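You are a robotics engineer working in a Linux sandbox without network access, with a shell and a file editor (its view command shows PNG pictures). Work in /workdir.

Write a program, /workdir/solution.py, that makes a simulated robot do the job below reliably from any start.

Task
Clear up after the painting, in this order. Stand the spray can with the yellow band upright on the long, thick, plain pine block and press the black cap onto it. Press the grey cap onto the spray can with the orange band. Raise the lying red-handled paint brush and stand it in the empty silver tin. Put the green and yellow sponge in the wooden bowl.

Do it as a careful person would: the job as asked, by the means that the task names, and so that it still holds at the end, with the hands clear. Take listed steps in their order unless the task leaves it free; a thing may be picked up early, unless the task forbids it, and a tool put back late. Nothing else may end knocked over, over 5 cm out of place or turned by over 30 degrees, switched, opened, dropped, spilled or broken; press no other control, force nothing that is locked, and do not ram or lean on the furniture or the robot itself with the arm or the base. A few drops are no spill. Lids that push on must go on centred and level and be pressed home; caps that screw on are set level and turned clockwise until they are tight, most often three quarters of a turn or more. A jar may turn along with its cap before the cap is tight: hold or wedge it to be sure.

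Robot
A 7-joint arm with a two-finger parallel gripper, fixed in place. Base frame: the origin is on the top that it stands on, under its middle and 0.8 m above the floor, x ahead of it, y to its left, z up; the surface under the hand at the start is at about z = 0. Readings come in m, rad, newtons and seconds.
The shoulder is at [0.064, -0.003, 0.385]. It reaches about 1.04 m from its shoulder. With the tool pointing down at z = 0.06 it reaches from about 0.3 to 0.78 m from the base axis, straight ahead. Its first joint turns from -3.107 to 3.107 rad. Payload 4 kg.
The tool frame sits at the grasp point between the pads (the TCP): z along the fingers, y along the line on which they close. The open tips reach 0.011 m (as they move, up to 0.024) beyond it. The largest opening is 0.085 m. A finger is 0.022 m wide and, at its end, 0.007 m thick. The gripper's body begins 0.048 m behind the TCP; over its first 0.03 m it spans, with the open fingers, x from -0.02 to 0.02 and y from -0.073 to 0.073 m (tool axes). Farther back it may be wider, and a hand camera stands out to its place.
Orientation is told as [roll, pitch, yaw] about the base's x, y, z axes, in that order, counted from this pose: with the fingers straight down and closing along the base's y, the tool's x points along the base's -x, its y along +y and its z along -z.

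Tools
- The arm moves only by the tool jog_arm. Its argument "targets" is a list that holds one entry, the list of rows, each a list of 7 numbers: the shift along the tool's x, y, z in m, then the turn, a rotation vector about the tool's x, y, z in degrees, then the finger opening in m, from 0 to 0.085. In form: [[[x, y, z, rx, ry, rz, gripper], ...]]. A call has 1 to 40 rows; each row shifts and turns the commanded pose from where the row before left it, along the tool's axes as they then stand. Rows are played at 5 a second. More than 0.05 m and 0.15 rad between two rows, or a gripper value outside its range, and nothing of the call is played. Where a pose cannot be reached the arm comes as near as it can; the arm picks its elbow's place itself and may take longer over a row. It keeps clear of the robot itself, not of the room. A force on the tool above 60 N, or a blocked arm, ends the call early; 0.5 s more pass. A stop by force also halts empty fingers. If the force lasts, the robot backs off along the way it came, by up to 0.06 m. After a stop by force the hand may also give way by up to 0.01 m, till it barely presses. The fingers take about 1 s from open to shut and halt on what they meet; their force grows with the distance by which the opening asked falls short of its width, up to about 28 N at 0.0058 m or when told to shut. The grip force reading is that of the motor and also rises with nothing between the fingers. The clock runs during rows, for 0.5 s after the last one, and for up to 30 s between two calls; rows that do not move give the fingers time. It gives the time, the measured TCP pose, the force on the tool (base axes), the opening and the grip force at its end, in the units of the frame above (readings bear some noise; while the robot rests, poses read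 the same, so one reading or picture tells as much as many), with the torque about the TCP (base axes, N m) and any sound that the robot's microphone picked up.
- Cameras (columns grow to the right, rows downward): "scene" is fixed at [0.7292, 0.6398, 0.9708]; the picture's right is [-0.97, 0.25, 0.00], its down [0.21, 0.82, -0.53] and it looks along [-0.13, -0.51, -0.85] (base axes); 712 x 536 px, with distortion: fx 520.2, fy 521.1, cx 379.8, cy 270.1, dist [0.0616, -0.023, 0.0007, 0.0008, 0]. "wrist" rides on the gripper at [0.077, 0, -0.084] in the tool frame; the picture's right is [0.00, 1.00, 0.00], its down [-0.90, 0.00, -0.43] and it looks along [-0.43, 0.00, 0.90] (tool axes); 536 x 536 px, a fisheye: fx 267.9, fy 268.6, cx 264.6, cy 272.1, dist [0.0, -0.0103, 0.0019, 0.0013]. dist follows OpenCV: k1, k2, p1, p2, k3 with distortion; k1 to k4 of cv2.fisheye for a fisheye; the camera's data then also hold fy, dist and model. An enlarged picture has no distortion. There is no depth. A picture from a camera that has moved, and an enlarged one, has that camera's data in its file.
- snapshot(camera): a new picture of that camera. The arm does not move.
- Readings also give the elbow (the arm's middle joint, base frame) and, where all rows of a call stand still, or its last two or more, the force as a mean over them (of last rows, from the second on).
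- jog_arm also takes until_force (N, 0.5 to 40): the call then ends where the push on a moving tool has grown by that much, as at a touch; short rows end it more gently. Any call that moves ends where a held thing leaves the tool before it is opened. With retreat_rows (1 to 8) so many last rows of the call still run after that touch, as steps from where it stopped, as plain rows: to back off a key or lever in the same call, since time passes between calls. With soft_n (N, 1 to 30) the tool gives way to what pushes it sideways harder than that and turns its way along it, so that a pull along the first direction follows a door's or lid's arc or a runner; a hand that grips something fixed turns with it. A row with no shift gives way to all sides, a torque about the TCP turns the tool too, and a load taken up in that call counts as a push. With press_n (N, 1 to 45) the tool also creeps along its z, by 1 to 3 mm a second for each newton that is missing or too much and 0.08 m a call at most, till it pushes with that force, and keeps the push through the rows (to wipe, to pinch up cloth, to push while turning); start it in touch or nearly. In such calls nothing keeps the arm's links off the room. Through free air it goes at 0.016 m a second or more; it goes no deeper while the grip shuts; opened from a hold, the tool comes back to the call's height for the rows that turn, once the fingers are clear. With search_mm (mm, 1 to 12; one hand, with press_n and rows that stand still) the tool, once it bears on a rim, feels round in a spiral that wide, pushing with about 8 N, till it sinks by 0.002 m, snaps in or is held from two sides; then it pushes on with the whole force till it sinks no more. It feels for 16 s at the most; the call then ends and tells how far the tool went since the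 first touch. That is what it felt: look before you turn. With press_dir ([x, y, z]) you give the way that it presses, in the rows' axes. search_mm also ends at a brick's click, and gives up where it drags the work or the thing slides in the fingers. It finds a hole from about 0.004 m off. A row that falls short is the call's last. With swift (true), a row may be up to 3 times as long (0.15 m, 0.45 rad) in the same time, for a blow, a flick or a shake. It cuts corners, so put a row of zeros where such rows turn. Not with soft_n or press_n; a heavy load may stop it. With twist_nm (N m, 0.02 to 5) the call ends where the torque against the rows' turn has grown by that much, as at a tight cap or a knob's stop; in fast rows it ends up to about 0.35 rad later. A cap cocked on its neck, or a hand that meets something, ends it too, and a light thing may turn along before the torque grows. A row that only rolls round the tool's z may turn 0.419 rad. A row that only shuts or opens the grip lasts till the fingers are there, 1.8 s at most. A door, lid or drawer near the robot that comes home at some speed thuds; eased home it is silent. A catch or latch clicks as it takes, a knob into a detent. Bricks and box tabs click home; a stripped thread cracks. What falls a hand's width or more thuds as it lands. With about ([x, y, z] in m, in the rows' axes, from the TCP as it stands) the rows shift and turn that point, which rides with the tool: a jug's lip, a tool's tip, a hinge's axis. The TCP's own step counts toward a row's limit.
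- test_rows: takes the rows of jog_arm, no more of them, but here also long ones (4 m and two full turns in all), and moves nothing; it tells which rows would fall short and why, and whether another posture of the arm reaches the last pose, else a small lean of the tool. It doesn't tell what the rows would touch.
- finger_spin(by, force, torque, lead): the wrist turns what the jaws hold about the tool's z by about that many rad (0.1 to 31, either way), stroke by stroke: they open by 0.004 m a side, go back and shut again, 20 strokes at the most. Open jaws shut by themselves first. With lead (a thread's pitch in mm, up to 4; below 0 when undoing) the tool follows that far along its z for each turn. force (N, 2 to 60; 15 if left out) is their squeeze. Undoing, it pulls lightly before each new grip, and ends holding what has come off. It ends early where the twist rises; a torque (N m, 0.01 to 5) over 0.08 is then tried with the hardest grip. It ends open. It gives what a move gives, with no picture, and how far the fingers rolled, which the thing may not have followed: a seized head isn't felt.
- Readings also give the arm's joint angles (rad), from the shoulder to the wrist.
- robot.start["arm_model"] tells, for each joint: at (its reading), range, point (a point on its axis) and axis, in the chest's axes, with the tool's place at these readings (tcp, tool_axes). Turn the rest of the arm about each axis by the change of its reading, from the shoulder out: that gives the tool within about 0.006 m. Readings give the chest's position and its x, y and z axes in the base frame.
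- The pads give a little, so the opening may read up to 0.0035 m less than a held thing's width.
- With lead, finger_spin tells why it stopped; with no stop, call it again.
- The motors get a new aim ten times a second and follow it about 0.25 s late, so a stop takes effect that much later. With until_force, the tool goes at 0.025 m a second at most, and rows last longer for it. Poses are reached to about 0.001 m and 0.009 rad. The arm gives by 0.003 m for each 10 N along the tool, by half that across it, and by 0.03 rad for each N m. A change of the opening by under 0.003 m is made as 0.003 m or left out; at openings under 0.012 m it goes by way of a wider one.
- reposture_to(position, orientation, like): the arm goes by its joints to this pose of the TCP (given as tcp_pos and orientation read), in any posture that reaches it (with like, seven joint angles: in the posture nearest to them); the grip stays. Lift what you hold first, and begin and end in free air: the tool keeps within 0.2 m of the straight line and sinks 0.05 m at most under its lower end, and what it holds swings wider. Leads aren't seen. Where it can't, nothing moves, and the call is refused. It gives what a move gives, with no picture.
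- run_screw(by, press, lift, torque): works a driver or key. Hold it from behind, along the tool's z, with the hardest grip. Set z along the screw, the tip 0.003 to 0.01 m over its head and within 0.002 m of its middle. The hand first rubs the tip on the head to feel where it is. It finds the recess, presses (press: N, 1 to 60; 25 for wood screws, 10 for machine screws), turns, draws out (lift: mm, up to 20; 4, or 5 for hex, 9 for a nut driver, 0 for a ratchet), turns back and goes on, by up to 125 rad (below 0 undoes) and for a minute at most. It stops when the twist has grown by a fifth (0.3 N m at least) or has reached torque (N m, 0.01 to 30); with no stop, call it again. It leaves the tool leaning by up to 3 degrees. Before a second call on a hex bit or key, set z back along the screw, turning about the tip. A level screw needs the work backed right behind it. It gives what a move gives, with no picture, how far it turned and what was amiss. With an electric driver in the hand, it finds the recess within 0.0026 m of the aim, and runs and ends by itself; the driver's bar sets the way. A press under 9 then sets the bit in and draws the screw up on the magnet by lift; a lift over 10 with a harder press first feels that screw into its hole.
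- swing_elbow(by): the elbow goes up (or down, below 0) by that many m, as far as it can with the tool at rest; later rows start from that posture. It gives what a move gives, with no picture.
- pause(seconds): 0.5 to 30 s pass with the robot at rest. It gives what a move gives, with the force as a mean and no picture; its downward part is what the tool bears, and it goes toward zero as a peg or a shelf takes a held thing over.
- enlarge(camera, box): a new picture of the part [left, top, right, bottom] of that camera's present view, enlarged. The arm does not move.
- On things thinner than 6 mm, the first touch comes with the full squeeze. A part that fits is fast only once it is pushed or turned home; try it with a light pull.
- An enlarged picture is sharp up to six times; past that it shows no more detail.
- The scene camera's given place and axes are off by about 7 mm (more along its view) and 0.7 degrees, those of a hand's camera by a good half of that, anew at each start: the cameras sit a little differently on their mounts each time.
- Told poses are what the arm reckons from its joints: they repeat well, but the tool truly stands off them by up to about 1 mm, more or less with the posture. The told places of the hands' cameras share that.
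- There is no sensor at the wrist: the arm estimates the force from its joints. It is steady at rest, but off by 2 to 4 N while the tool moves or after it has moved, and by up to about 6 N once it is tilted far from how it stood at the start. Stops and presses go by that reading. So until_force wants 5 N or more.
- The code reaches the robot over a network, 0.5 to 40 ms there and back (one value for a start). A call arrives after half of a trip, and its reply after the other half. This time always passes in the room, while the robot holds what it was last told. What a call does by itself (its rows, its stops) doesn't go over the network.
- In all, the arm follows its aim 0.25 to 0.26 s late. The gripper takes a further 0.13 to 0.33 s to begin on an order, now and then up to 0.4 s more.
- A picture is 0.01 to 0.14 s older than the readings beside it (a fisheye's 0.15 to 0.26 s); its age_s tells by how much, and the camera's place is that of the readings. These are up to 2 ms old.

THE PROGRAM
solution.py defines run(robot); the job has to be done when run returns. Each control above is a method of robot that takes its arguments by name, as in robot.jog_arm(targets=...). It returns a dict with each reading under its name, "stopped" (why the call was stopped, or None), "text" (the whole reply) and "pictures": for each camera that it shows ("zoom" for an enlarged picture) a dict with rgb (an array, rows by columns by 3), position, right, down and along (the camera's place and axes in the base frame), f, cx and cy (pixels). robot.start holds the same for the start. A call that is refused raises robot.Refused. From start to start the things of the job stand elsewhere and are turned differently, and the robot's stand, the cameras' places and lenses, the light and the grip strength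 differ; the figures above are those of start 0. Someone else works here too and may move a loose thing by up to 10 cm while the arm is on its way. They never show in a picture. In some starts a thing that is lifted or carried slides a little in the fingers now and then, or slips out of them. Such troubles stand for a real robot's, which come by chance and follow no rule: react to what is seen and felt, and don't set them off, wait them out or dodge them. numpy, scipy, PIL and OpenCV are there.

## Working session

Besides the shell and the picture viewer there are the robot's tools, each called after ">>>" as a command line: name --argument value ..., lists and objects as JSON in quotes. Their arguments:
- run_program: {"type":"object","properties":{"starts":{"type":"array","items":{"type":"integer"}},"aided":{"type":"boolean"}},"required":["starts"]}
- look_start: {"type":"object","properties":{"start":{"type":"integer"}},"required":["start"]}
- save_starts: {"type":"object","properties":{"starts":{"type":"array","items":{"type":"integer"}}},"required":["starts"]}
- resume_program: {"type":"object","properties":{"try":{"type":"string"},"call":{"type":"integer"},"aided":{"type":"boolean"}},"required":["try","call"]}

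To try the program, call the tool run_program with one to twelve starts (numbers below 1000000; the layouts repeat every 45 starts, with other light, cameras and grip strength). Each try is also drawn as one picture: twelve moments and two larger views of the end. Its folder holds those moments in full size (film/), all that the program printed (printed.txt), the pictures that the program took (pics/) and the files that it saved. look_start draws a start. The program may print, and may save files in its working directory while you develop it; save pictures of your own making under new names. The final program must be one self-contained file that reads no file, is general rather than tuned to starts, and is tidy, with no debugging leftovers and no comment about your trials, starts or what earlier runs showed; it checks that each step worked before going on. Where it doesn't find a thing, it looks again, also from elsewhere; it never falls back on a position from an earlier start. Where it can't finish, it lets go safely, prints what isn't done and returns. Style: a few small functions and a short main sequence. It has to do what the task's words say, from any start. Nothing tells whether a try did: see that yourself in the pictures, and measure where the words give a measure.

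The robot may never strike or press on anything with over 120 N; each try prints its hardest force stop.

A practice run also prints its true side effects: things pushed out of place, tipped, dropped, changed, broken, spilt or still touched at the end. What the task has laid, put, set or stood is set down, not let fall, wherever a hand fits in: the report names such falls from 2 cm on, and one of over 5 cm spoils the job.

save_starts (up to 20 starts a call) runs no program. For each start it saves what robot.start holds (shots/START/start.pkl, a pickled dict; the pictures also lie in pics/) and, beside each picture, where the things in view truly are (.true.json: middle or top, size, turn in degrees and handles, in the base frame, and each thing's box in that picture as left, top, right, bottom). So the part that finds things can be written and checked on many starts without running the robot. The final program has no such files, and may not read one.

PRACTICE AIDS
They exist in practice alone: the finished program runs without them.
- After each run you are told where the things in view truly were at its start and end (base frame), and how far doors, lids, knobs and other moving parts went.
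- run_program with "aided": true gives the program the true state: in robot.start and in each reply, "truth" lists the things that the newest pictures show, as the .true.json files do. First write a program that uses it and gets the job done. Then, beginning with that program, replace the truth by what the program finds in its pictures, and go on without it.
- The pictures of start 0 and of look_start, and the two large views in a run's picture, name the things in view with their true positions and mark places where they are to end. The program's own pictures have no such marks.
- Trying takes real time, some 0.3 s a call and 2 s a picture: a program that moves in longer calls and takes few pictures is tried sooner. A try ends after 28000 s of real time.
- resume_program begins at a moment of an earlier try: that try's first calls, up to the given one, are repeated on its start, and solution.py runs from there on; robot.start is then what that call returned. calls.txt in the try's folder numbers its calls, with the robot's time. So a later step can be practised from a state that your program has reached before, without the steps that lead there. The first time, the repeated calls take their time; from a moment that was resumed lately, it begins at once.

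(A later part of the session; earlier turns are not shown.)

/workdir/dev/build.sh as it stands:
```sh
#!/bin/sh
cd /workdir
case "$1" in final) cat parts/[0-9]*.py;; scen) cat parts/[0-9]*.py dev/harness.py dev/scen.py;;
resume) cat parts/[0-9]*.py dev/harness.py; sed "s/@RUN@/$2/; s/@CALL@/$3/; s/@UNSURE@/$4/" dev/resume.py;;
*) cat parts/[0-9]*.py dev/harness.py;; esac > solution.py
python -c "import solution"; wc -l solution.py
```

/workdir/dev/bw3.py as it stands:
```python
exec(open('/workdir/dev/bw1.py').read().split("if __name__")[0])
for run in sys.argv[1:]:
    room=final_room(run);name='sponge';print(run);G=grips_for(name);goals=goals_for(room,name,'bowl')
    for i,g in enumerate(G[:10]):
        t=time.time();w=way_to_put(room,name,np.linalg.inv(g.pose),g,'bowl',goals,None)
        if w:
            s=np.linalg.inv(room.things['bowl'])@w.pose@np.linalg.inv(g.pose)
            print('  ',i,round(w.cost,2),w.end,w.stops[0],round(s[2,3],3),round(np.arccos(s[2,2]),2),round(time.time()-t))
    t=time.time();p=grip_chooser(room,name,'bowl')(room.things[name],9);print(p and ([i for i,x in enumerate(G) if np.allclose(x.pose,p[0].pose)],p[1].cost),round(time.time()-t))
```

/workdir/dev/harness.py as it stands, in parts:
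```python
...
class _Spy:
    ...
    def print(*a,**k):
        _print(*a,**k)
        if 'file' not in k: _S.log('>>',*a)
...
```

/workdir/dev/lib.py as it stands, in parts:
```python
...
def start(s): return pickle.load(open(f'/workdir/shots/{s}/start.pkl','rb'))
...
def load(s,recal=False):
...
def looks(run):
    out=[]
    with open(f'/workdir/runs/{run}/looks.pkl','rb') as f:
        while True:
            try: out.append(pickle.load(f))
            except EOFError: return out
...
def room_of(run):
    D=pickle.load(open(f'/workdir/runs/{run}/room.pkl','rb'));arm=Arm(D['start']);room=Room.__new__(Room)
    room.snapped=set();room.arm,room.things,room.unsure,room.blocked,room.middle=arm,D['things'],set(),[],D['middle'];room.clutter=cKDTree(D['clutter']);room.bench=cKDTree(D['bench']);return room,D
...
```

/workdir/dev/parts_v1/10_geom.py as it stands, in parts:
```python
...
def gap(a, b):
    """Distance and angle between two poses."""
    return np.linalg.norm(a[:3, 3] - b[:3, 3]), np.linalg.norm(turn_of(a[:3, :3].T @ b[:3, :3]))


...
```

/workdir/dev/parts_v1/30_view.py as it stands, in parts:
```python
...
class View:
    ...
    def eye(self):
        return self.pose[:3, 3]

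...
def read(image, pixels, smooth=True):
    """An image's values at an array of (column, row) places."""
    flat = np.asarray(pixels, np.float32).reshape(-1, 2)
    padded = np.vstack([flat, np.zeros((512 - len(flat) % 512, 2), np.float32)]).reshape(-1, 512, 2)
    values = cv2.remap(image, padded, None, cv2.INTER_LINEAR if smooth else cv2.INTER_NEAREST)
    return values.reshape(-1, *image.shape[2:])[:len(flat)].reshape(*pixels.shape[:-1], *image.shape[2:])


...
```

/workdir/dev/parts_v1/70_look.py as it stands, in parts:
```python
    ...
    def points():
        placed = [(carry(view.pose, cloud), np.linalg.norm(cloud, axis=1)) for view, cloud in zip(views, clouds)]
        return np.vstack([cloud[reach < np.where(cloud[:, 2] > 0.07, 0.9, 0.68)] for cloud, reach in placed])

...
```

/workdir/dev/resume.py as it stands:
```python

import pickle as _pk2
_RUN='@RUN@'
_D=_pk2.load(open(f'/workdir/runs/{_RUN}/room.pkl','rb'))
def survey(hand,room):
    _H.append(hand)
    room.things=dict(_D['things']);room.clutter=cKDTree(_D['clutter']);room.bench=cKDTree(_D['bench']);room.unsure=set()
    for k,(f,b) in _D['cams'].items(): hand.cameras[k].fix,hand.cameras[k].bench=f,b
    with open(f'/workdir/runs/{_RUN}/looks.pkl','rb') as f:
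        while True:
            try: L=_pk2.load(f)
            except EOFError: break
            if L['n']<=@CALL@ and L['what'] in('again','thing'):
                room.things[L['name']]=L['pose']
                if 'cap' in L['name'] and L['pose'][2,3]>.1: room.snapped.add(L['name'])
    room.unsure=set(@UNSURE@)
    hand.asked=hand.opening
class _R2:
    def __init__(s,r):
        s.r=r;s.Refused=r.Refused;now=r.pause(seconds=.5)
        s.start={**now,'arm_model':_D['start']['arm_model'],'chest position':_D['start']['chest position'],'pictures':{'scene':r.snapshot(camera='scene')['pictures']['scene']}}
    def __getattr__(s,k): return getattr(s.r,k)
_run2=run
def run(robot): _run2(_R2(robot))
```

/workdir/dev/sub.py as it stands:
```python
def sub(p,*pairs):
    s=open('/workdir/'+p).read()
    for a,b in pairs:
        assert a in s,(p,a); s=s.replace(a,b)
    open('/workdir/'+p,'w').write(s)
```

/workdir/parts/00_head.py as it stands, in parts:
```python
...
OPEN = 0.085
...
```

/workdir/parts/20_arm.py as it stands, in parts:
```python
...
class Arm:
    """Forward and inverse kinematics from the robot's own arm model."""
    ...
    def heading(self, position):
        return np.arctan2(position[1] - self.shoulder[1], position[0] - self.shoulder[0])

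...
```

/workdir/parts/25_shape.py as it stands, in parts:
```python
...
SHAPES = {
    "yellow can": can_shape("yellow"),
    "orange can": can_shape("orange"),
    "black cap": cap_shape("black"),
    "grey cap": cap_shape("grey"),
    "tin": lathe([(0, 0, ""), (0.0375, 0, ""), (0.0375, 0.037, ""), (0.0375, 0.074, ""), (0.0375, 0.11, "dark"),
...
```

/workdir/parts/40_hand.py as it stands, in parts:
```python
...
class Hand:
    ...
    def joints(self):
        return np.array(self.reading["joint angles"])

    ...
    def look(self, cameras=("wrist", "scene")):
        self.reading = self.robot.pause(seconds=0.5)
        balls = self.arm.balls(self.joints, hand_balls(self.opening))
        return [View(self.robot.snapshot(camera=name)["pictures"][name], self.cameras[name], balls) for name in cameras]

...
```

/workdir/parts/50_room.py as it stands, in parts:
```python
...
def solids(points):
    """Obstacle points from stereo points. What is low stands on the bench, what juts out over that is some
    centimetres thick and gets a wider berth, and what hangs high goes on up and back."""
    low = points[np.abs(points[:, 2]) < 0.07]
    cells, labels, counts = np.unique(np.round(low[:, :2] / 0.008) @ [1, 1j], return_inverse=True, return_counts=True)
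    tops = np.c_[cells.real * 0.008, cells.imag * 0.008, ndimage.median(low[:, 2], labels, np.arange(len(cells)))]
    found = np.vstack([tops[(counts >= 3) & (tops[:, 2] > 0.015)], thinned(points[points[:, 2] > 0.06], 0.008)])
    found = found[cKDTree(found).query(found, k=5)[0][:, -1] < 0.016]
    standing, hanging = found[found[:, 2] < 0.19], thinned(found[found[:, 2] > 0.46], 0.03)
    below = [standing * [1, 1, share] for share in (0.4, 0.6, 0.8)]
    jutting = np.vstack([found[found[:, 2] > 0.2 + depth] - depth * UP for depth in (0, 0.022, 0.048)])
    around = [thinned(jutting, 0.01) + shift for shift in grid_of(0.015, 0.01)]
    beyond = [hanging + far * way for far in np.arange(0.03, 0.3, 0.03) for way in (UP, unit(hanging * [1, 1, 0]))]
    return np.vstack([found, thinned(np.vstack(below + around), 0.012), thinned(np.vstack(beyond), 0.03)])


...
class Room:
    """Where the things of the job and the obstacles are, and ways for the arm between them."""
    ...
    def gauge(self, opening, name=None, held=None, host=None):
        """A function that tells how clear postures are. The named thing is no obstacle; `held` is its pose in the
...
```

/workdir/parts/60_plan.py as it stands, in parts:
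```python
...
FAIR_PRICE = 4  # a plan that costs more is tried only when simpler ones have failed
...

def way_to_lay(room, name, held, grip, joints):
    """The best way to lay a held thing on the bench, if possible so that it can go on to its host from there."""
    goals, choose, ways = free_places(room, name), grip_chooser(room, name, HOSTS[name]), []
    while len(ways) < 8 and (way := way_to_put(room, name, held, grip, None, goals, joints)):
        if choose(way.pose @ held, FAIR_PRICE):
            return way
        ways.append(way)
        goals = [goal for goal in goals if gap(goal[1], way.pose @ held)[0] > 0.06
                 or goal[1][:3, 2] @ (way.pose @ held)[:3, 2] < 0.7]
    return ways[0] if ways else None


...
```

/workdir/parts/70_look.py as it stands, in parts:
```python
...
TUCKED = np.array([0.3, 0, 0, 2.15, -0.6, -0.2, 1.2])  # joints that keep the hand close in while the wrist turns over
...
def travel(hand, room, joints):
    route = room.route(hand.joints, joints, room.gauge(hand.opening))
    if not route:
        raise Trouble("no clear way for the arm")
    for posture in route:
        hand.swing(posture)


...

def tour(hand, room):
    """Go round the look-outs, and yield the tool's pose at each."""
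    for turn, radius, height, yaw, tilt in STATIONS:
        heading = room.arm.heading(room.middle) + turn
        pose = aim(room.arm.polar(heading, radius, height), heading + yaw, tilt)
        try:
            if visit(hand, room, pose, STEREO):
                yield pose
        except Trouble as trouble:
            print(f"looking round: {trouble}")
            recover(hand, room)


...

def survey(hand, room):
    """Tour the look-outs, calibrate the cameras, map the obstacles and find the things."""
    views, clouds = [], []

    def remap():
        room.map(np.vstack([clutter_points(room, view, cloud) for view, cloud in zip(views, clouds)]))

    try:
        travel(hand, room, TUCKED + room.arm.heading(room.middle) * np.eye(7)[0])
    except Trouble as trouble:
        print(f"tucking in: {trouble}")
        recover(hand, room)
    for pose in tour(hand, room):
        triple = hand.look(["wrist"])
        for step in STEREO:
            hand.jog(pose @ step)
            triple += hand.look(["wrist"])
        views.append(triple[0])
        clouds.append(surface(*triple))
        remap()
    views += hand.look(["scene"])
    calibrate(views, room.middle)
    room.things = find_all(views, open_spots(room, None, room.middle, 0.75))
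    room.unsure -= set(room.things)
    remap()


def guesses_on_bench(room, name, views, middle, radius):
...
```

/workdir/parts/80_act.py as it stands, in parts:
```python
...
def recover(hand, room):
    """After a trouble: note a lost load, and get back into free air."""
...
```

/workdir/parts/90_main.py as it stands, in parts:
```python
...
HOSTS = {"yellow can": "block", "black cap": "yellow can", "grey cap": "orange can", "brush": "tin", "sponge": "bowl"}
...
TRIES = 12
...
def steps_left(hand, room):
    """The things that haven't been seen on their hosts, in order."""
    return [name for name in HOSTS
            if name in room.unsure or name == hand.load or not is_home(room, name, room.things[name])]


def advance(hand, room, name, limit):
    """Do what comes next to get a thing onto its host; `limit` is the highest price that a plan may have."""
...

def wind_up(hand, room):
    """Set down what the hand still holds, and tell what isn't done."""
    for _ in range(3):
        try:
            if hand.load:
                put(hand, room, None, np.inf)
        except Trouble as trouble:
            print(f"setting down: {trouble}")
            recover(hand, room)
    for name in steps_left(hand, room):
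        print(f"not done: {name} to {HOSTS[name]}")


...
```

```bash
cd /workdir/dev; python - <<'E'
from sub import sub
sub('parts/60_plan.py',
("""        goals = [goal for goal in goals if gap(goal[1], way.pose @ held)[0] > 0.06
                 or goal[1][:3, 2] @ (way.pose @ held)[:3, 2] < 0.7]
""","""        goals = [goal for goal in goals if not is_alike(SHAPES[name], goal[1], way.pose @ held)]
"""),
("""def way_to_lay(""","""def is_alike(shape, a, b):
    \"\"\"Whether a shape lies in much the same place and way in two poses.\"\"\"
    x, _, z = np.diag(a[:3, :3].T @ b[:3, :3])
    return gap(a, b)[0] < 0.08 and z > 0.7 and (not shape.symmetry or abs(x) > 0.95)


def way_to_lay("""))
sub('parts/50_room.py',
("    low = points[np.abs(points[:, 2]) < 0.07]\n","    low = np.vstack([np.zeros(3), points[np.abs(points[:, 2]) < 0.07]])\n"))
E
cat > tk1.py <<'E'
exec(open('/workdir/dev/lib.py').read())
# stand offset of each layout from the runs' truth
off={};maps={}
for f in sorted(glob.glob('/workdir/runs/0[23]*/looks.pkl')):
    run=f.split('/')[-2]
    if not os.path.exists(f'/workdir/runs/{run}/room.pkl'): continue
    for L in looks(run):
        t=[t for t in L['truth'] if t['name']=='bit stand']
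        if t: k=round(t[0]['centre'][0],2);off[int(run.split('start')[1])%45]=k;maps.setdefault(k,[]).append(run);break
for d in glob.glob('/workdir/shots/*'):
    for f in glob.glob(d+'/pics/*.true.json'):
        J=json.load(open(f));J=J if isinstance(J,list) else next(v for v in J.values() if isinstance(v,list) and v and isinstance(v[0],dict))
        for t in J:
            for nm,dx in (('bit stand',0),('wooden handscrew clamp',.3745),('front clamp handle',.5025),('rear clamp handle',.214)):
                if t['name']==nm: off.setdefault(int(d.split('/')[-1])%45,min(maps,key=lambda k:abs(k-t['centre'][0]-dx)))
pickle.dump((off,maps),open('/workdir/dev/offs.pkl','wb'));print({k:len(v) for k,v in maps.items()},sorted(set(range(45))-set(off)))
E
python tk1.py
cat > tk2.py <<'E'
exec(open('/workdir/dev/lib.py').read())
off,maps=pickle.load(open('/workdir/dev/offs.pkl','rb'));R={k:[room_of(r)[0] for r in v[-2:]] for k,v in maps.items()};out=[]
for s in sorted(int(d.split('/')[-1]) for d in glob.glob('/workdir/shots/*')):
    if s%45 not in off: continue
    S=start(s);a=Arm(S);m=a.heading(Room(a,S['pictures']['scene']).middle);q=np.array(S['joint angles']);T=TUCKED+m*np.eye(7)[0]
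    row=[]
    for share in (None,0,.5,1):
        tw=q[2]-share*(T[0]-q[0]+q[2]) if share is not None else 0;M=T+tw*np.array([1,0,1,0,0,0,0])
        row.append(min(int(1e3*r.gauge(OPEN)(np.linspace(q,M,20)).min()) for r in R[off[s%45]]))
    out.append(row);c0=min(int(1e3*r.gauge(OPEN)([q])[0]) for r in R[off[s%45]])
    if min(row)<25: print(s,q[:3],round(m,2),c0,row)
print(np.array(out).min(0),np.median(out,axis=0))
E
python tk2.py; cd ..; python dev/bw3.py 032_start120 | tail -1
```

```text
{0.67: 14, 0.78: 4, 0.71: 9, 0.74: 15, 0.45: 1} [0, 39, 40]
1 [ 2.227 -0.703  1.485] 0.13 12 [12, 12, 12, 12]
3 [0.358 0.534 0.815] 0.19 -11 [-11, -11, -11, -11]
4 [ 2.155 -0.733  1.353] 0.23 -4 [-4, -4, -4, -4]
8 [0.26  0.34  0.888] 0.13 -10 [-14, -11, -14, -13]
11 [0.248 0.48  0.819] 0.27 -18 [-18, -18, -18, -18]
13 [-0.771  0.719 -1.639] 0.13 18 [18, 18, 18, 18]
32 [0.452 0.325 0.96 ] 0.25 25 [22, 23, 22, 22]
34 [0.393 0.466 1.031] 0.3 5 [5, 5, 5, 5]
38 [0.461 0.377 0.937] 0.38 21 [21, 21, 21, 21]
44 [0.401 0.517 0.85 ] 0.56 12 [12, 12, 12, 12]
122 [-2.276 -0.833 -1.382] 0.23 49 [-59, -15, 34, 49]
210 [0.433 0.565 0.824] 0.02 7 [7, 7, 7, 7]
[-59 -18 -18 -18] [61. 61. 61. 61.]
None 8
```

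```bash
cd /workdir/dev; python - <<'E'
from sub import sub
sub('parts/70_look.py',
("""def tour(hand, room):""","""def tuck_in(hand, room):
    \"\"\"Raise the upper arm in its own plane with the hand close in, and then undo the twist that this leaves.\"\"\"
    tucked = TUCKED + room.arm.heading(room.middle) * np.eye(7)[0]
    twist = np.clip(hand.joints[0] - tucked[0], -2.7, 2.7)
    try:
        travel(hand, room, tucked + twist * np.array([1, 0, 1, 0, 0, 0, 0]))
        travel(hand, room, tucked)
    except Trouble as trouble:
        print(f"tucking in: {trouble}")
        recover(hand, room)


def tour(hand, room):"""),
("""    try:
        travel(hand, room, TUCKED + room.arm.heading(room.middle) * np.eye(7)[0])
    except Trouble as trouble:
        print(f"tucking in: {trouble}")
        recover(hand, room)
    for pose""","""    tuck_in(hand, room)
    for pose"""),
("""    \"\"\"Tour the look-outs, calibrate the cameras, map the obstacles and find the things.\"\"\"""",
"""    \"\"\"Tour the look-outs, calibrate the cameras, map the obstacles and find the things; tells whether it could.\"\"\""""),
("""    views += hand.look(["scene"])
    calibrate""","""    if len(views) < 3:
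        return False
    views += hand.look(["scene"])
    calibrate"""),
("""    room.unsure -= set(room.things)
    remap()
""","""    room.unsure -= set(room.things)
    remap()
    return True
"""))
sub('parts/90_main.py',
("""def wind_up(""","""def work(hand, room):
    \"\"\"Go on with the first step that is left, until all are done or have used up their tries.\"\"\"
    tries = dict.fromkeys(HOSTS, 0.0)
    while name := next((name for name in steps_left(hand, room) if tries[name] < TRIES), None):
        try:
            advance(hand, room, name, FAIR_PRICE + 0.5 * tries[name])
            tries[name] += 0.2
        except Trouble as trouble:
            print(f"{name}: {trouble}")
            tries[name] += trouble.weight
            recover(hand, room)


def wind_up("""),
("""    survey(hand, room)
    tries = dict.fromkeys(HOSTS, 0.0)
    while name := next((name for name in steps_left(hand, room) if tries[name] < TRIES), None):
        try:
            advance(hand, room, name, FAIR_PRICE + 0.5 * tries[name])
            tries[name] += 0.2
        except Trouble as trouble:
            print(f"{name}: {trouble}")
            tries[name] += trouble.weight
            recover(hand, room)
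    wind_up""","""    if survey(hand, room):
        work(hand, room)
    wind_up"""))
sub('dev/resume.py',("    hand.asked=hand.opening\n","    hand.asked=hand.opening;return True\n"))
E
./build.sh
```

```text
1682 solution.py
```

>>> run_program --starts '[122,120,125,128,129,130,131,132]' --aided true

```text
start 122: the program ran to its end; ended at 1092 s after 847 calls; force stops 0; side effects: none; picture: runs/034_start122/film.png
truly, at the start (base frame, m): black spray paint can middle [0.672, 0.433, 0.089], turned 123.0 degrees; pine offcut middle [0.394, 0.406, 0.019], turned 117.0 degrees; gray primer spray can middle [0.544, 0.228, 0.089], turned -167.0 degrees; paint brush middle [0.7, 0.332, 0.008], turned -135.0 degrees; brush tin middle [1.054, 0.11, 0.055], turned 71.0 degrees; sponge middle [0.749, 0.6, 0.016]; wooden candy bowl middle [0.518, -0.141, 0.031], turned 24.0 degrees; front clamp handle middle [0.275, -0.06, 0.24], turned to -0.0 degrees (shut -288.0, open 3600.0); handscrew jaw middle [0.341, -0.146, 0.236], slid to -0.0 (shut -0.004, open 0.05); wood shavings middle [0.322, -0.169, 0.264], turned -131.0 degrees; wooden handscrew clamp middle [0.403, -0.213, 0.236], turned -135.0 degrees; wood shavings middle [0.338, -0.184, 0.265], turned -129.0 degrees; rear clamp handle middle [0.564, -0.194, 0.24], turned to -0.0 degrees (shut -288.0, open 3600.0); wood shavings middle [0.412, -0.232, 0.264], turned -128.0 degrees; wood shavings middle [0.311, -0.193, 0.265], turned -116.0 degrees; wood shavings middle [0.292, -0.212, 0.264], turned -131.0 degrees
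truly, at the end (base frame, m): black spray paint can middle [0.397, 0.405, 0.127], turned 105.0 degrees; pine offcut middle [0.395, 0.406, 0.019], turned 117.0 degrees; gray primer spray can middle [0.543, 0.226, 0.089], turned -166.0 degrees; paint brush middle [0.693, 0.161, 0.008], turned -166.0 degrees; brush tin middle [1.054, 0.11, 0.055], turned 71.0 degrees; sponge middle [0.519, -0.142, 0.037]; wooden candy bowl middle [0.518, -0.141, 0.031], turned 24.0 degrees; rear clamp handle middle [0.564, -0.194, 0.24], turned to -0.0 degrees (shut -288.0, open 3600.0); wooden handscrew clamp middle [0.403, -0.213, 0.236], turned -135.0 degrees; thin twist bit middle [0.764, -0.014, 0.058], turned -135.0 degrees; thick twist bit middle [0.792, 0.014, 0.058], turned -135.0 degrees; bit stand middle [0.778, 0.0, 0.023], turned -135.0 degrees; handscrew jaw middle [0.341, -0.146, 0.236], slid to -0.0 (shut -0.004, open 0.05); medium forstner bit middle [0.82, 0.043, 0.058], turned -135.0 degrees; wood shavings middle [0.338, -0.184, 0.265], turned -129.0 degrees; wood shavings middle [0.322, -0.169, 0.264], turned -131.0 degrees
truly, parts that move: front clamp handle turns from -288 (shut) to 3600 (open) degrees: -0 at the start, -0 to -0 on the way, -0 at the end; handscrew jaw slides from -4 (shut) to 50 (open) mm: -0 at the start, -0 to -0 on the way, -0 at the end; rear clamp handle turns from -288 (shut) to 3600 (open) degrees: -0 at the start, -0 to -0 on the way, -0 at the end; shop light switch turns from -25 (shut) to 25 (open) degrees: 25 at the start, 25 to 25 on the way, 25 at the end; paint cupboard door turns from 0 (shut) to 110 (open) degrees: 0 at the start, 0 to 0 on the way, 0 at the end; sanding drawer slides from 0 (shut) to 360 (open) mm: 0 at the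 start, 0 to 0 on the way, 0 at the end
brush: the held thing left the tool; the commanded pose is now the measured one
brush: the fingers missed it
brush: stopped in row 3: the held thing left the tool; the commanded pose is now the measured one
brush: the fingers missed it
brush: the fingers missed it
brush: the fingers missed it
not done: brush to tin

start 120: the program ran to its end; ended at 847 s after 501 calls; force stops 0; side effects: none; picture: runs/034_start120/film.png
truly, at the start (base frame, m): black spray paint can middle [0.487, 0.53, 0.089], turned 116.0 degrees; pine offcut middle [0.232, 0.219, 0.019], turned -150.0 degrees; gray primer spray can middle [0.513, -0.041, 0.089], turned -36.0 degrees; paint brush middle [0.569, 0.288, 0.008], turned 68.0 degrees; brush tin middle [1.048, 0.058, 0.055], turned -71.0 degrees; sponge middle [0.776, 0.379, 0.016]; wooden candy bowl middle [0.437, -0.188, 0.031], turned 13.0 degrees; lid middle [0.332, 0.092, 0.026], turned -135.0 degrees
truly, at the end (base frame, m): black spray paint can middle [0.233, 0.22, 0.127], turned -153.0 degrees; pine offcut middle [0.232, 0.219, 0.019], turned -150.0 degrees; gray primer spray can middle [0.512, -0.043, 0.089], turned -36.0 degrees; paint brush middle [1.071, 0.06, 0.106], turned -176.0 degrees; brush tin middle [1.048, 0.058, 0.055], turned -71.0 degrees; sponge middle [0.438, -0.188, 0.037]; wooden candy bowl middle [0.437, -0.188, 0.031], turned 13.0 degrees; lid middle [0.512, -0.043, 0.173], turned -150.0 degrees; lid middle [0.233, 0.22, 0.211], turned -104.0 degrees; front clamp handle middle [0.205, -0.131, 0.24], turned to -0.0 degrees (shut -288.0, open 3600.0); marked pine slat middle [0.693, 0.085, 0.01], turned -135.0 degrees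; handscrew jaw middle [0.27, -0.216, 0.236], slid to -0.0 (shut -0.004, open 0.05); sanding drawer middle [0.379, 0.239, -0.142], slid to 0.0 (shut 0.0, open 0.36); thin twist bit middle [0.693, -0.085, 0.058], turned -135.0 degrees; thick twist bit middle [0.721, -0.057, 0.058], turned -135.0 degrees; bit stand middle [0.707, -0.071, 0.023], turned -135.0 degrees
truly, parts that move: paint cupboard door turns from 0 (shut) to 110 (open) degrees: 0 at the start, 0 to 0 on the way, 0 at the end; rear clamp handle turns from -288 (shut) to 3600 (open) degrees: -0 at the start, -0 to -0 on the way, -0 at the end; front clamp handle turns from -288 (shut) to 3600 (open) degrees: -0 at the start, -0 to -0 on the way, -0 at the end; handscrew jaw slides from -4 (shut) to 50 (open) mm: -0 at the start, -0 to -0 on the way, -0 at the end; shop light switch turns from -25 (shut) to 25 (open) degrees: 25 at the start, 25 to 25 on the way, 25 at the end; chuck sleeve turns from 0 (shut) to 120 (open) degrees: 0 at the start, 0 to 0 on the way, 0 at the end; sanding drawer slides from 0 (shut) to 360 (open) mm: 0 at the start, 0 to 0 on the way, 0 at the end; drill spindle turns from 0 (shut) to 360 (open) degrees: 0 at the start, 0 to 0 on the way, 0 at the end
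sponge: the sponge is nowhere to be seen

start 125: the program ran to its end; ended at 677 s after 506 calls; force stops 0; side effects: none; picture: runs/034_start125/film.png
truly, at the start (base frame, m): black spray paint can middle [0.546, 0.423, 0.089], turned -91.0 degrees; pine offcut middle [0.328, 0.372, 0.019], turned 40.0 degrees; gray primer spray can middle [0.498, 0.055, 0.089], turned -63.0 degrees; paint brush middle [0.554, 0.198, 0.008], turned -48.0 degrees; brush tin middle [0.822, 0.168, 0.055], turned 60.0 degrees; sponge middle [0.71, 0.357, 0.016]; wooden candy bowl middle [0.363, -0.157, 0.031], turned 28.0 degrees; lid middle [0.332, 0.092, 0.026], turned -135.0 degrees
truly, at the end (base frame, m): black spray paint can middle [0.329, 0.37, 0.127], turned -37.0 degrees; pine offcut middle [0.328, 0.372, 0.019], turned 40.0 degrees; gray primer spray can middle [0.498, 0.055, 0.089], turned -63.0 degrees; paint brush middle [0.822, 0.167, 0.114], turned 30.0 degrees; brush tin middle [0.822, 0.168, 0.055], turned 60.0 degrees; sponge middle [0.364, -0.157, 0.04]; wooden candy bowl middle [0.366, -0.157, 0.031], turned 28.0 degrees; lid middle [0.498, 0.055, 0.173], turned -136.0 degrees; front clamp handle middle [0.205, -0.131, 0.24], turned to -0.0 degrees (shut -288.0, open 3600.0); lid middle [0.329, 0.37, 0.211], turned -96.0 degrees; handscrew jaw middle [0.27, -0.216, 0.236], slid to -0.0 (shut -0.004, open 0.05); wood shavings middle [0.251, -0.24, 0.264], turned -131.0 degrees; wood shavings middle [0.268, -0.255, 0.265], turned -129.0 degrees; wooden handscrew clamp middle [0.332, -0.284, 0.236], turned -135.0 degrees; wood shavings middle [0.241, -0.264, 0.265], turned -116.0 degrees; rear clamp handle middle [0.493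, -0.265, 0.24], turned to -0.0 degrees (shut -288.0, open 3600.0)
truly, parts that move: front clamp handle turns from -288 (shut) to 3600 (open) degrees: -0 at the start, -0 to -0 on the way, -0 at the end; rear clamp handle turns from -288 (shut) to 3600 (open) degrees: -0 at the start, -0 to -0 on the way, -0 at the end; handscrew jaw slides from -4 (shut) to 50 (open) mm: -0 at the start, -0 to -0 on the way, -0 at the end; shop light switch turns from -25 (shut) to 25 (open) degrees: 25 at the start, 25 to 25 on the way, 25 at the end; paint cupboard door turns from 0 (shut) to 110 (open) degrees: 0 at the start, 0 to 0 on the way, 0 at the end; chuck sleeve turns from 0 (shut) to 120 (open) degrees: 0 at the start, 0 to 0 on the way, 0 at the end; sanding drawer slides from 0 (shut) to 360 (open) mm: 0 at the start, 0 to 0 on the way, 0 at the end
brush: the held thing left the tool; the commanded pose is now the measured one
backing out: stopped in row 1: the held thing left the tool; the commanded pose is now the measured one
brush: the held thing left the tool; the commanded pose is now the measured one
brush: the fingers missed it

start 128: the program ran to its end; ended at 650 s after 495 calls; force stops 0; side effects: none; picture: runs/034_start128/film.png
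truly, at the start (base frame, m): black spray paint can middle [0.72, 0.639, 0.089], turned 9.0 degrees; pine offcut middle [0.285, 0.268, 0.019], turned -179.0 degrees; gray primer spray can middle [0.586, 0.207, 0.089], turned 54.0 degrees; paint brush middle [0.521, 0.453, 0.008], turned 52.0 degrees; brush tin middle [0.986, 0.078, 0.055], turned 164.0 degrees; sponge middle [0.723, 0.395, 0.016]; wooden candy bowl middle [0.532, -0.059, 0.031], turned 127.0 degrees; front clamp handle middle [0.24, -0.096, 0.24], turned to -0.0 degrees (shut -288.0, open 3600.0); lid middle [0.438, 0.043, 0.026], turned -135.0 degrees; lid middle [0.368, 0.127, 0.026], turned -135.0 degrees; handscrew jaw middle [0.306, -0.181, 0.236], slid to -0.0 (shut -0.004, open 0.05); wood shavings middle [0.287, -0.205, 0.264], turned -131.0 degrees; rear clamp handle middle [0.528, -0.229, 0.24], turned to -0.0 degrees (shut -288.0, open 3600.0); wood shavings middle [0.303, -0.22, 0.265], turned -129.0 degrees; wooden handscrew clamp middle [0.368, -0.248, 0.236], turned -135.0 degrees; wood shavings middle [0.276, -0.229, 0.265], turned -116.0 degrees
truly, at the end (base frame, m): black spray paint can middle [0.285, 0.271, 0.127], turned 83.0 degrees; pine offcut middle [0.285, 0.268, 0.019], turned -179.0 degrees; gray primer spray can middle [0.586, 0.208, 0.089], turned 53.0 degrees; paint brush middle [0.965, 0.088, 0.106], turned -27.0 degrees; brush tin middle [0.987, 0.077, 0.055], turned 164.0 degrees; sponge middle [0.532, -0.059, 0.039]; wooden candy bowl middle [0.532, -0.058, 0.031], turned 127.0 degrees; rear clamp handle middle [0.528, -0.229, 0.24], turned to -0.0 degrees (shut -288.0, open 3600.0); thin twist bit middle [0.728, -0.049, 0.058], turned -135.0 degrees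; wooden handscrew clamp middle [0.368, -0.248, 0.236], turned -135.0 degrees; thick twist bit middle [0.757, -0.021, 0.058], turned -135.0 degrees; lid middle [0.586, 0.208, 0.173], turned -123.0 degrees; handscrew jaw middle [0.306, -0.181, 0.236], slid to -0.0 (shut -0.004, open 0.05); bit stand middle [0.742, -0.035, 0.023], turned -135.0 degrees; medium forstner bit middle [0.785, 0.007, 0.058], turned -135.0 degrees; wood shavings middle [0.303, -0.22, 0.265], turned -129.0 degrees
truly, parts that move: front clamp handle turns from -288 (shut) to 3600 (open) degrees: -0 at the start, -0 to -0 on the way, -0 at the end; handscrew jaw slides from -4 (shut) to 50 (open) mm: -0 at the start, -0 to -0 on the way, -0 at the end; rear clamp handle turns from -288 (shut) to 3600 (open) degrees: -0 at the start, -0 to -0 on the way, -0 at the end; shop light switch turns from -25 (shut) to 25 (open) degrees: 25 at the start, 25 to 25 on the way, 25 at the end; paint cupboard door turns from 0 (shut) to 110 (open) degrees: 0 at the start, 0 to 0 on the way, 0 at the end; marking drawer slides from 0 (shut) to 360 (open) mm: 0 at the start, 0 to 0 on the way, 0 at the end; sanding drawer slides from 0 (shut) to 360 (open) mm: 0 at the start, 0 to 0 on the way, 0 at the end
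black cap: the held thing left the tool; the commanded pose is now the measured one

start 129: the program ran to its end; ended at 529 s after 401 calls; force stops 0; side effects: none; picture: runs/034_start129/film.png
truly, at the start (base frame, m): black spray paint can middle [0.449, 0.533, 0.089], turned 134.0 degrees; pine offcut middle [0.404, 0.402, 0.019], turned -72.0 degrees; gray primer spray can middle [0.527, 0.173, 0.089], turned 25.0 degrees; paint brush middle [0.682, 0.369, 0.008], turned 126.0 degrees; brush tin middle [1.03, 0.062, 0.055], turned 160.0 degrees; sponge middle [0.73, 0.514, 0.016]; wooden candy bowl middle [0.521, -0.134, 0.031], turned -73.0 degrees; handscrew jaw middle [0.306, -0.181, 0.236], slid to -0.0 (shut -0.004, open 0.05); wood shavings middle [0.287, -0.205, 0.264], turned -131.0 degrees; wood shavings middle [0.303, -0.22, 0.265], turned -129.0 degrees; wooden handscrew clamp middle [0.368, -0.248, 0.236], turned -135.0 degrees; front clamp handle middle [0.24, -0.096, 0.24], turned to -0.0 degrees (shut -288.0, open 3600.0); wood shavings middle [0.377, -0.267, 0.264], turned -128.0 degrees; rear clamp handle middle [0.528, -0.229, 0.24], turned to -0.0 degrees (shut -288.0, open 3600.0); wood shavings middle [0.276, -0.229, 0.265], turned -116.0 degrees; wood shavings middle [0.275, -0.261, 0.265], turned -114.0 degrees
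truly, at the end (base frame, m): black spray paint can middle [0.404, 0.403, 0.127], turned 151.0 degrees; pine offcut middle [0.404, 0.403, 0.019], turned -72.0 degrees; gray primer spray can middle [0.529, 0.172, 0.089], turned 25.0 degrees; paint brush middle [1.053, 0.058, 0.106], turned 170.0 degrees; brush tin middle [1.03, 0.062, 0.055], turned 160.0 degrees; sponge middle [0.522, -0.134, 0.037]; wooden candy bowl middle [0.521, -0.134, 0.031], turned -73.0 degrees; rear clamp handle middle [0.528, -0.229, 0.24], turned to -0.0 degrees (shut -288.0, open 3600.0); thin twist bit middle [0.728, -0.049, 0.058], turned -135.0 degrees; thick twist bit middle [0.757, -0.021, 0.058], turned -135.0 degrees; bit stand middle [0.742, -0.035, 0.023], turned -135.0 degrees; lid middle [0.529, 0.172, 0.173], turned -120.0 degrees; wooden handscrew clamp middle [0.368, -0.248, 0.236], turned -135.0 degrees; medium forstner bit middle [0.785, 0.007, 0.058], turned -135.0 degrees; large forstner bit middle [0.813, 0.036, 0.058], turned -135.0 degrees; handscrew jaw middle [0.306, -0.181, 0.236], slid to -0.0 (shut -0.004, open 0.05)
truly, parts that move: handscrew jaw slides from -4 (shut) to 50 (open) mm: -0 at the start, -0 to -0 on the way, -0 at the end; front clamp handle turns from -288 (shut) to 3600 (open) degrees: -0 at the start, -0 to -0 on the way, -0 at the end; rear clamp handle turns from -288 (shut) to 3600 (open) degrees: -0 at the start, -0 to -0 on the way, -0 at the end; paint cupboard door turns from 0 (shut) to 110 (open) degrees: 0 at the start, 0 to 0 on the way, 0 at the end; shop light switch turns from -25 (shut) to 25 (open) degrees: 25 at the start, 25 to 25 on the way, 25 at the end; chuck sleeve turns from 0 (shut) to 120 (open) degrees: 0 at the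 start, 0 to 0 on the way, 0 at the end; drill spindle turns from 0 (shut) to 360 (open) degrees: 0 at the start, 0 to 0 on the way, 0 at the end; sanding drawer slides from 0 (shut) to 360 (open) mm: 0 at the start, 0 to 0 on the way, 0 at the end

start 130: the program ran to its end; ended at 511 s after 410 calls; force stops 0; side effects: none; picture: runs/034_start130/film.png
truly, at the start (base frame, m): black spray paint can middle [0.46, 0.516, 0.089], turned -64.0 degrees; pine offcut middle [0.209, 0.228, 0.019], turned -172.0 degrees; gray primer spray can middle [0.665, 0.185, 0.089], turned 133.0 degrees; paint brush middle [0.665, 0.366, 0.008], turned -49.0 degrees; brush tin middle [1.052, 0.084, 0.055], turned -77.0 degrees; sponge middle [0.699, 0.483, 0.016]; wooden candy bowl middle [0.53, -0.147, 0.031], turned 8.0 degrees; lid middle [0.368, 0.127, 0.026], turned -135.0 degrees; lid middle [0.438, 0.043, 0.026], turned -135.0 degrees; front clamp handle middle [0.24, -0.096, 0.24], turned to -0.0 degrees (shut -288.0, open 3600.0)
truly, at the end (base frame, m): black spray paint can middle [0.208, 0.227, 0.127], turned 33.0 degrees; pine offcut middle [0.209, 0.228, 0.019], turned -172.0 degrees; gray primer spray can middle [0.662, 0.187, 0.089], turned 133.0 degrees; paint brush middle [1.05, 0.082, 0.114], turned 1.0 degrees; brush tin middle [1.052, 0.084, 0.055], turned -77.0 degrees; sponge middle [0.53, -0.148, 0.038]; wooden candy bowl middle [0.53, -0.147, 0.031], turned 8.0 degrees; rear clamp handle middle [0.528, -0.229, 0.24], turned to -0.0 degrees (shut -288.0, open 3600.0); thin twist bit middle [0.728, -0.049, 0.058], turned -135.0 degrees; thick twist bit middle [0.757, -0.021, 0.058], turned -135.0 degrees; bit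 stand middle [0.742, -0.035, 0.023], turned -135.0 degrees; wooden handscrew clamp middle [0.368, -0.248, 0.236], turned -135.0 degrees; medium forstner bit middle [0.785, 0.007, 0.058], turned -135.0 degrees; lid middle [0.662, 0.187, 0.173], turned -121.0 degrees; large forstner bit middle [0.813, 0.036, 0.058], turned -135.0 degrees; handscrew jaw middle [0.306, -0.181, 0.236], slid to -0.0 (shut -0.004, open 0.05)
truly, parts that move: front clamp handle turns from -288 (shut) to 3600 (open) degrees: -0 at the start, -0 to -0 on the way, -0 at the end; rear clamp handle turns from -288 (shut) to 3600 (open) degrees: -0 at the start, -0 to -0 on the way, -0 at the end; handscrew jaw slides from -4 (shut) to 50 (open) mm: -0 at the start, -0 to -0 on the way, -0 at the end; shop light switch turns from -25 (shut) to 25 (open) degrees: 25 at the start, 25 to 25 on the way, 25 at the end; paint cupboard door turns from 0 (shut) to 110 (open) degrees: 0 at the start, 0 to 0 on the way, 0 at the end; chuck sleeve turns from 0 (shut) to 120 (open) degrees: 0 at the start, 0 to 0 on the way, 0 at the end; drill spindle turns from 0 (shut) to 360 (open) degrees: 0 at the start, 0 to 0 on the way, 0 at the end; drill power switch turns from -22 (shut) to 22 (open) degrees: -22 at the start, -22 to -22 on the way, -22 at the end

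start 131: the program ran to its end; ended at 511 s after 390 calls; force stops 0; side effects: none; picture: runs/034_start131/film.png
truly, at the start (base frame, m): black spray paint can middle [0.708, 0.415, 0.089], turned 49.0 degrees; pine offcut middle [0.383, 0.199, 0.019], turned 25.0 degrees; gray primer spray can middle [0.569, -0.084, 0.089], turned 144.0 degrees; paint brush middle [0.659, 0.232, 0.008], turned 140.0 degrees; brush tin middle [0.973, 0.103, 0.055], turned 25.0 degrees; sponge middle [0.607, 0.487, 0.016]; wooden candy bowl middle [0.494, -0.243, 0.031], turned -127.0 degrees; rear clamp handle middle [0.458, -0.3, 0.24], turned to -0.0 degrees (shut -288.0, open 3600.0); wooden handscrew clamp middle [0.297, -0.319, 0.236], turned -135.0 degrees; wood shavings middle [0.306, -0.338, 0.264], turned -128.0 degrees; handscrew jaw middle [0.235, -0.252, 0.236], slid to -0.0 (shut -0.004, open 0.05); wood shavings middle [0.232, -0.291, 0.265], turned -129.0 degrees; wood shavings middle [0.216, -0.275, 0.264], turned -131.0 degrees; front clamp handle middle [0.169, -0.166, 0.24], turned to -0.0 degrees (shut -288.0, open 3600.0); wood shavings middle [0.205, -0.299, 0.265], turned -116.0 degrees; thin twist bit middle [0.658, -0.12, 0.058], turned -135.0 degrees
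truly, at the end (base frame, m): black spray paint can middle [0.385, 0.199, 0.127], turned 104.0 degrees; pine offcut middle [0.383, 0.199, 0.019], turned 25.0 degrees; gray primer spray can middle [0.57, -0.085, 0.089], turned 145.0 degrees; paint brush middle [0.996, 0.104, 0.106], turned -179.0 degrees; brush tin middle [0.973, 0.103, 0.055], turned 25.0 degrees; sponge middle [0.492, -0.243, 0.037]; wooden candy bowl middle [0.494, -0.243, 0.031], turned -127.0 degrees; lid middle [0.57, -0.085, 0.173], turned -74.0 degrees; rear clamp handle middle [0.458, -0.3, 0.24], turned to -0.0 degrees (shut -288.0, open 3600.0); thin twist bit middle [0.658, -0.12, 0.058], turned -135.0 degrees; thick twist bit middle [0.686, -0.092, 0.058], turned -135.0 degrees; wooden handscrew clamp middle [0.297, -0.319, 0.236], turned -135.0 degrees; bit stand middle [0.672, -0.106, 0.023], turned -135.0 degrees; medium forstner bit middle [0.714, -0.064, 0.058], turned -135.0 degrees; handscrew jaw middle [0.235, -0.252, 0.236], slid to -0.0 (shut -0.004, open 0.05); large forstner bit middle [0.742, -0.035, 0.058], turned -135.0 degrees
truly, parts that move: rear clamp handle turns from -288 (shut) to 3600 (open) degrees: -0 at the start, -0 to -0 on the way, -0 at the end; handscrew jaw slides from -4 (shut) to 50 (open) mm: -0 at the start, -0 to -0 on the way, -0 at the end; front clamp handle turns from -288 (shut) to 3600 (open) degrees: -0 at the start, -0 to -0 on the way, -0 at the end; paint cupboard door turns from 0 (shut) to 110 (open) degrees: 0 at the start, 0 to 0 on the way, 0 at the end; shop light switch turns from -25 (shut) to 25 (open) degrees: 25 at the start, 25 to 25 on the way, 25 at the end; sanding drawer slides from 0 (shut) to 360 (open) mm: 0 at the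 start, 0 to 0 on the way, 0 at the end

start 132: the program crashed; ended at 751 s after 566 calls; force stops 0; side effects: sponge is still touched; picture: runs/034_start132/film.png
truly, at the start (base frame, m): black spray paint can middle [0.499, 0.577, 0.089], turned 57.0 degrees; pine offcut middle [0.569, 0.357, 0.019], turned -120.0 degrees; gray primer spray can middle [0.612, 0.143, 0.089], turned -21.0 degrees; paint brush middle [0.725, 0.352, 0.008], turned -141.0 degrees; brush tin middle [0.969, 0.11, 0.055], turned 65.0 degrees; sponge middle [0.728, 0.615, 0.016]; wooden candy bowl middle [0.509, -0.055, 0.031], turned 43.0 degrees
truly, at the end (base frame, m): black spray paint can middle [0.571, 0.358, 0.127], turned 41.0 degrees; pine offcut middle [0.569, 0.357, 0.019], turned -120.0 degrees; gray primer spray can middle [0.613, 0.143, 0.089], turned -20.0 degrees; paint brush middle [0.991, 0.116, 0.106], turned -163.0 degrees; brush tin middle [0.969, 0.11, 0.055], turned 65.0 degrees; sponge middle [0.513, -0.043, 0.179]; wooden candy bowl middle [0.509, -0.055, 0.031], turned 43.0 degrees; rear clamp handle middle [0.528, -0.229, 0.24], turned to -0.0 degrees (shut -288.0, open 3600.0); lid middle [0.613, 0.143, 0.173], turned -131.0 degrees; wooden handscrew clamp middle [0.368, -0.248, 0.236], turned -135.0 degrees; thin twist bit middle [0.728, -0.049, 0.058], turned -135.0 degrees; handscrew jaw middle [0.306, -0.181, 0.236], slid to -0.0 (shut -0.004, open 0.05); thick twist bit middle [0.757, -0.021, 0.058], turned -135.0 degrees; bit stand middle [0.742, -0.035, 0.023], turned -135.0 degrees; medium forstner bit middle [0.785, 0.007, 0.058], turned -135.0 degrees; front clamp handle middle [0.24, -0.096, 0.24], turned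 to -0.0 degrees (shut -288.0, open 3600.0)
truly, parts that move: paint cupboard door turns from 0 (shut) to 110 (open) degrees: 0 at the start, 0 to 0 on the way, 0 at the end; front clamp handle turns from -288 (shut) to 3600 (open) degrees: -0 at the start, -0 to -0 on the way, -0 at the end; shop light switch turns from -25 (shut) to 25 (open) degrees: 25 at the start, 25 to 25 on the way, 25 at the end; handscrew jaw slides from -4 (shut) to 50 (open) mm: -0 at the start, -0 to -0 on the way, -0 at the end; rear clamp handle turns from -288 (shut) to 3600 (open) degrees: -0 at the start, -0 to -0 on the way, -0 at the end
e
  File "solution.py", line 1682, in run
    _run(_S);_S.log('end',f'cpu {_tm.process_time():.0f}')
    ~~~~^^^^
  File "solution.py", line 1607, in run
    work(hand, room)
    ~~~~^^^^^^^^^^^^
  File "solution.py", line 1582, in work
    advance(hand, room, name, FAIR_PRICE + 0.5 * tries[name])
    ~~~~~~~^^^^^^^^^^^^^^^^^^^^^^^^^^^^^^^^^^^^^^^^^^^^^^^^^^
  File "solution.py", line 1574, in advance
    fetch(hand, room, name, host, limit)
    ~~~~~^^^^^^^^^^^^^^^^^^^^^^^^^^^^^^^
  File "solution.py", line 1431, in fetch
    return take(hand, room, name, *plan)
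  File "solution.py", line 1636, in g
    r=f(*a,**k)
  File "solution.py", line 1402, in take
    reach_for(hand, room, name, way, grip.taking, way.stops)
    ~~~~~~~~~^^^^^^^^^^^^^^^^^^^^^^^^^^^^^^^^^^^^^^^^^^^^^^^
  File "solution.py", line 1384, in reach_for
    close_in(hand, room, name, way, stops, lambda: room.things[name] @ relative)
    ~~~~~~~~^^^^^^^^^^^^^^^^^^^^^^^^^^^^^^^^^^^^^^^^^^^^^^^^^^^^^^^^^^^^^^^^^^^^
  File "solution.py", line 1636, in g
    r=f(*a,**k)
  File "solution.py", line 1373, in close_in
    keep_watch(hand, room, target, way, wanted)
    ~~~~~~~~~~^^^^^^^^^^^^^^^^^^^^^^^^^^^^^^^^^
  File "solution.py", line 1359, in keep_watch
    watch(hand, room, target)
    ~~~~~^^^^^^^^^^^^^^^^^^^^
  File "solution.py", line 1352, in watch
    follow_thing(room, name, [clear_view(room, name, view, others) for view in views])
    ~~~~~~~~~~~~^^^^^^^^^^^^^^^^^^^^^^^^^^^^^^^^^^^^^^^^^^^^^^^^^^^^^^^^^^^^^^^^^^^^^^
  File "solution.py", line 1636, in g
    r=f(*a,**k)
  File "solution.py", line 1332, in follow_thing
    for other, likeness_there in search(shape, rest, views, open_spots(room, name, last[:3, 3], 0.14), 2)[:1]:
                                 ~~~~~~^^^^^^^^^^^^^^^^^^^^^^^^^^^^^^^^^^^^^^^^^^^^^^^^^^^^^^^^^^^^^^^^^^
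  File "solution.py", line 578, in search
    top = np.argmin(np.linalg.norm(tops[:, :2], axis=1))
    return _wrapfunc(a, 'argmin', axis=axis, out=out, **kwds)
    return bound(*args, **kwds)
ValueError: attempt to get argmin of an empty sequence
```

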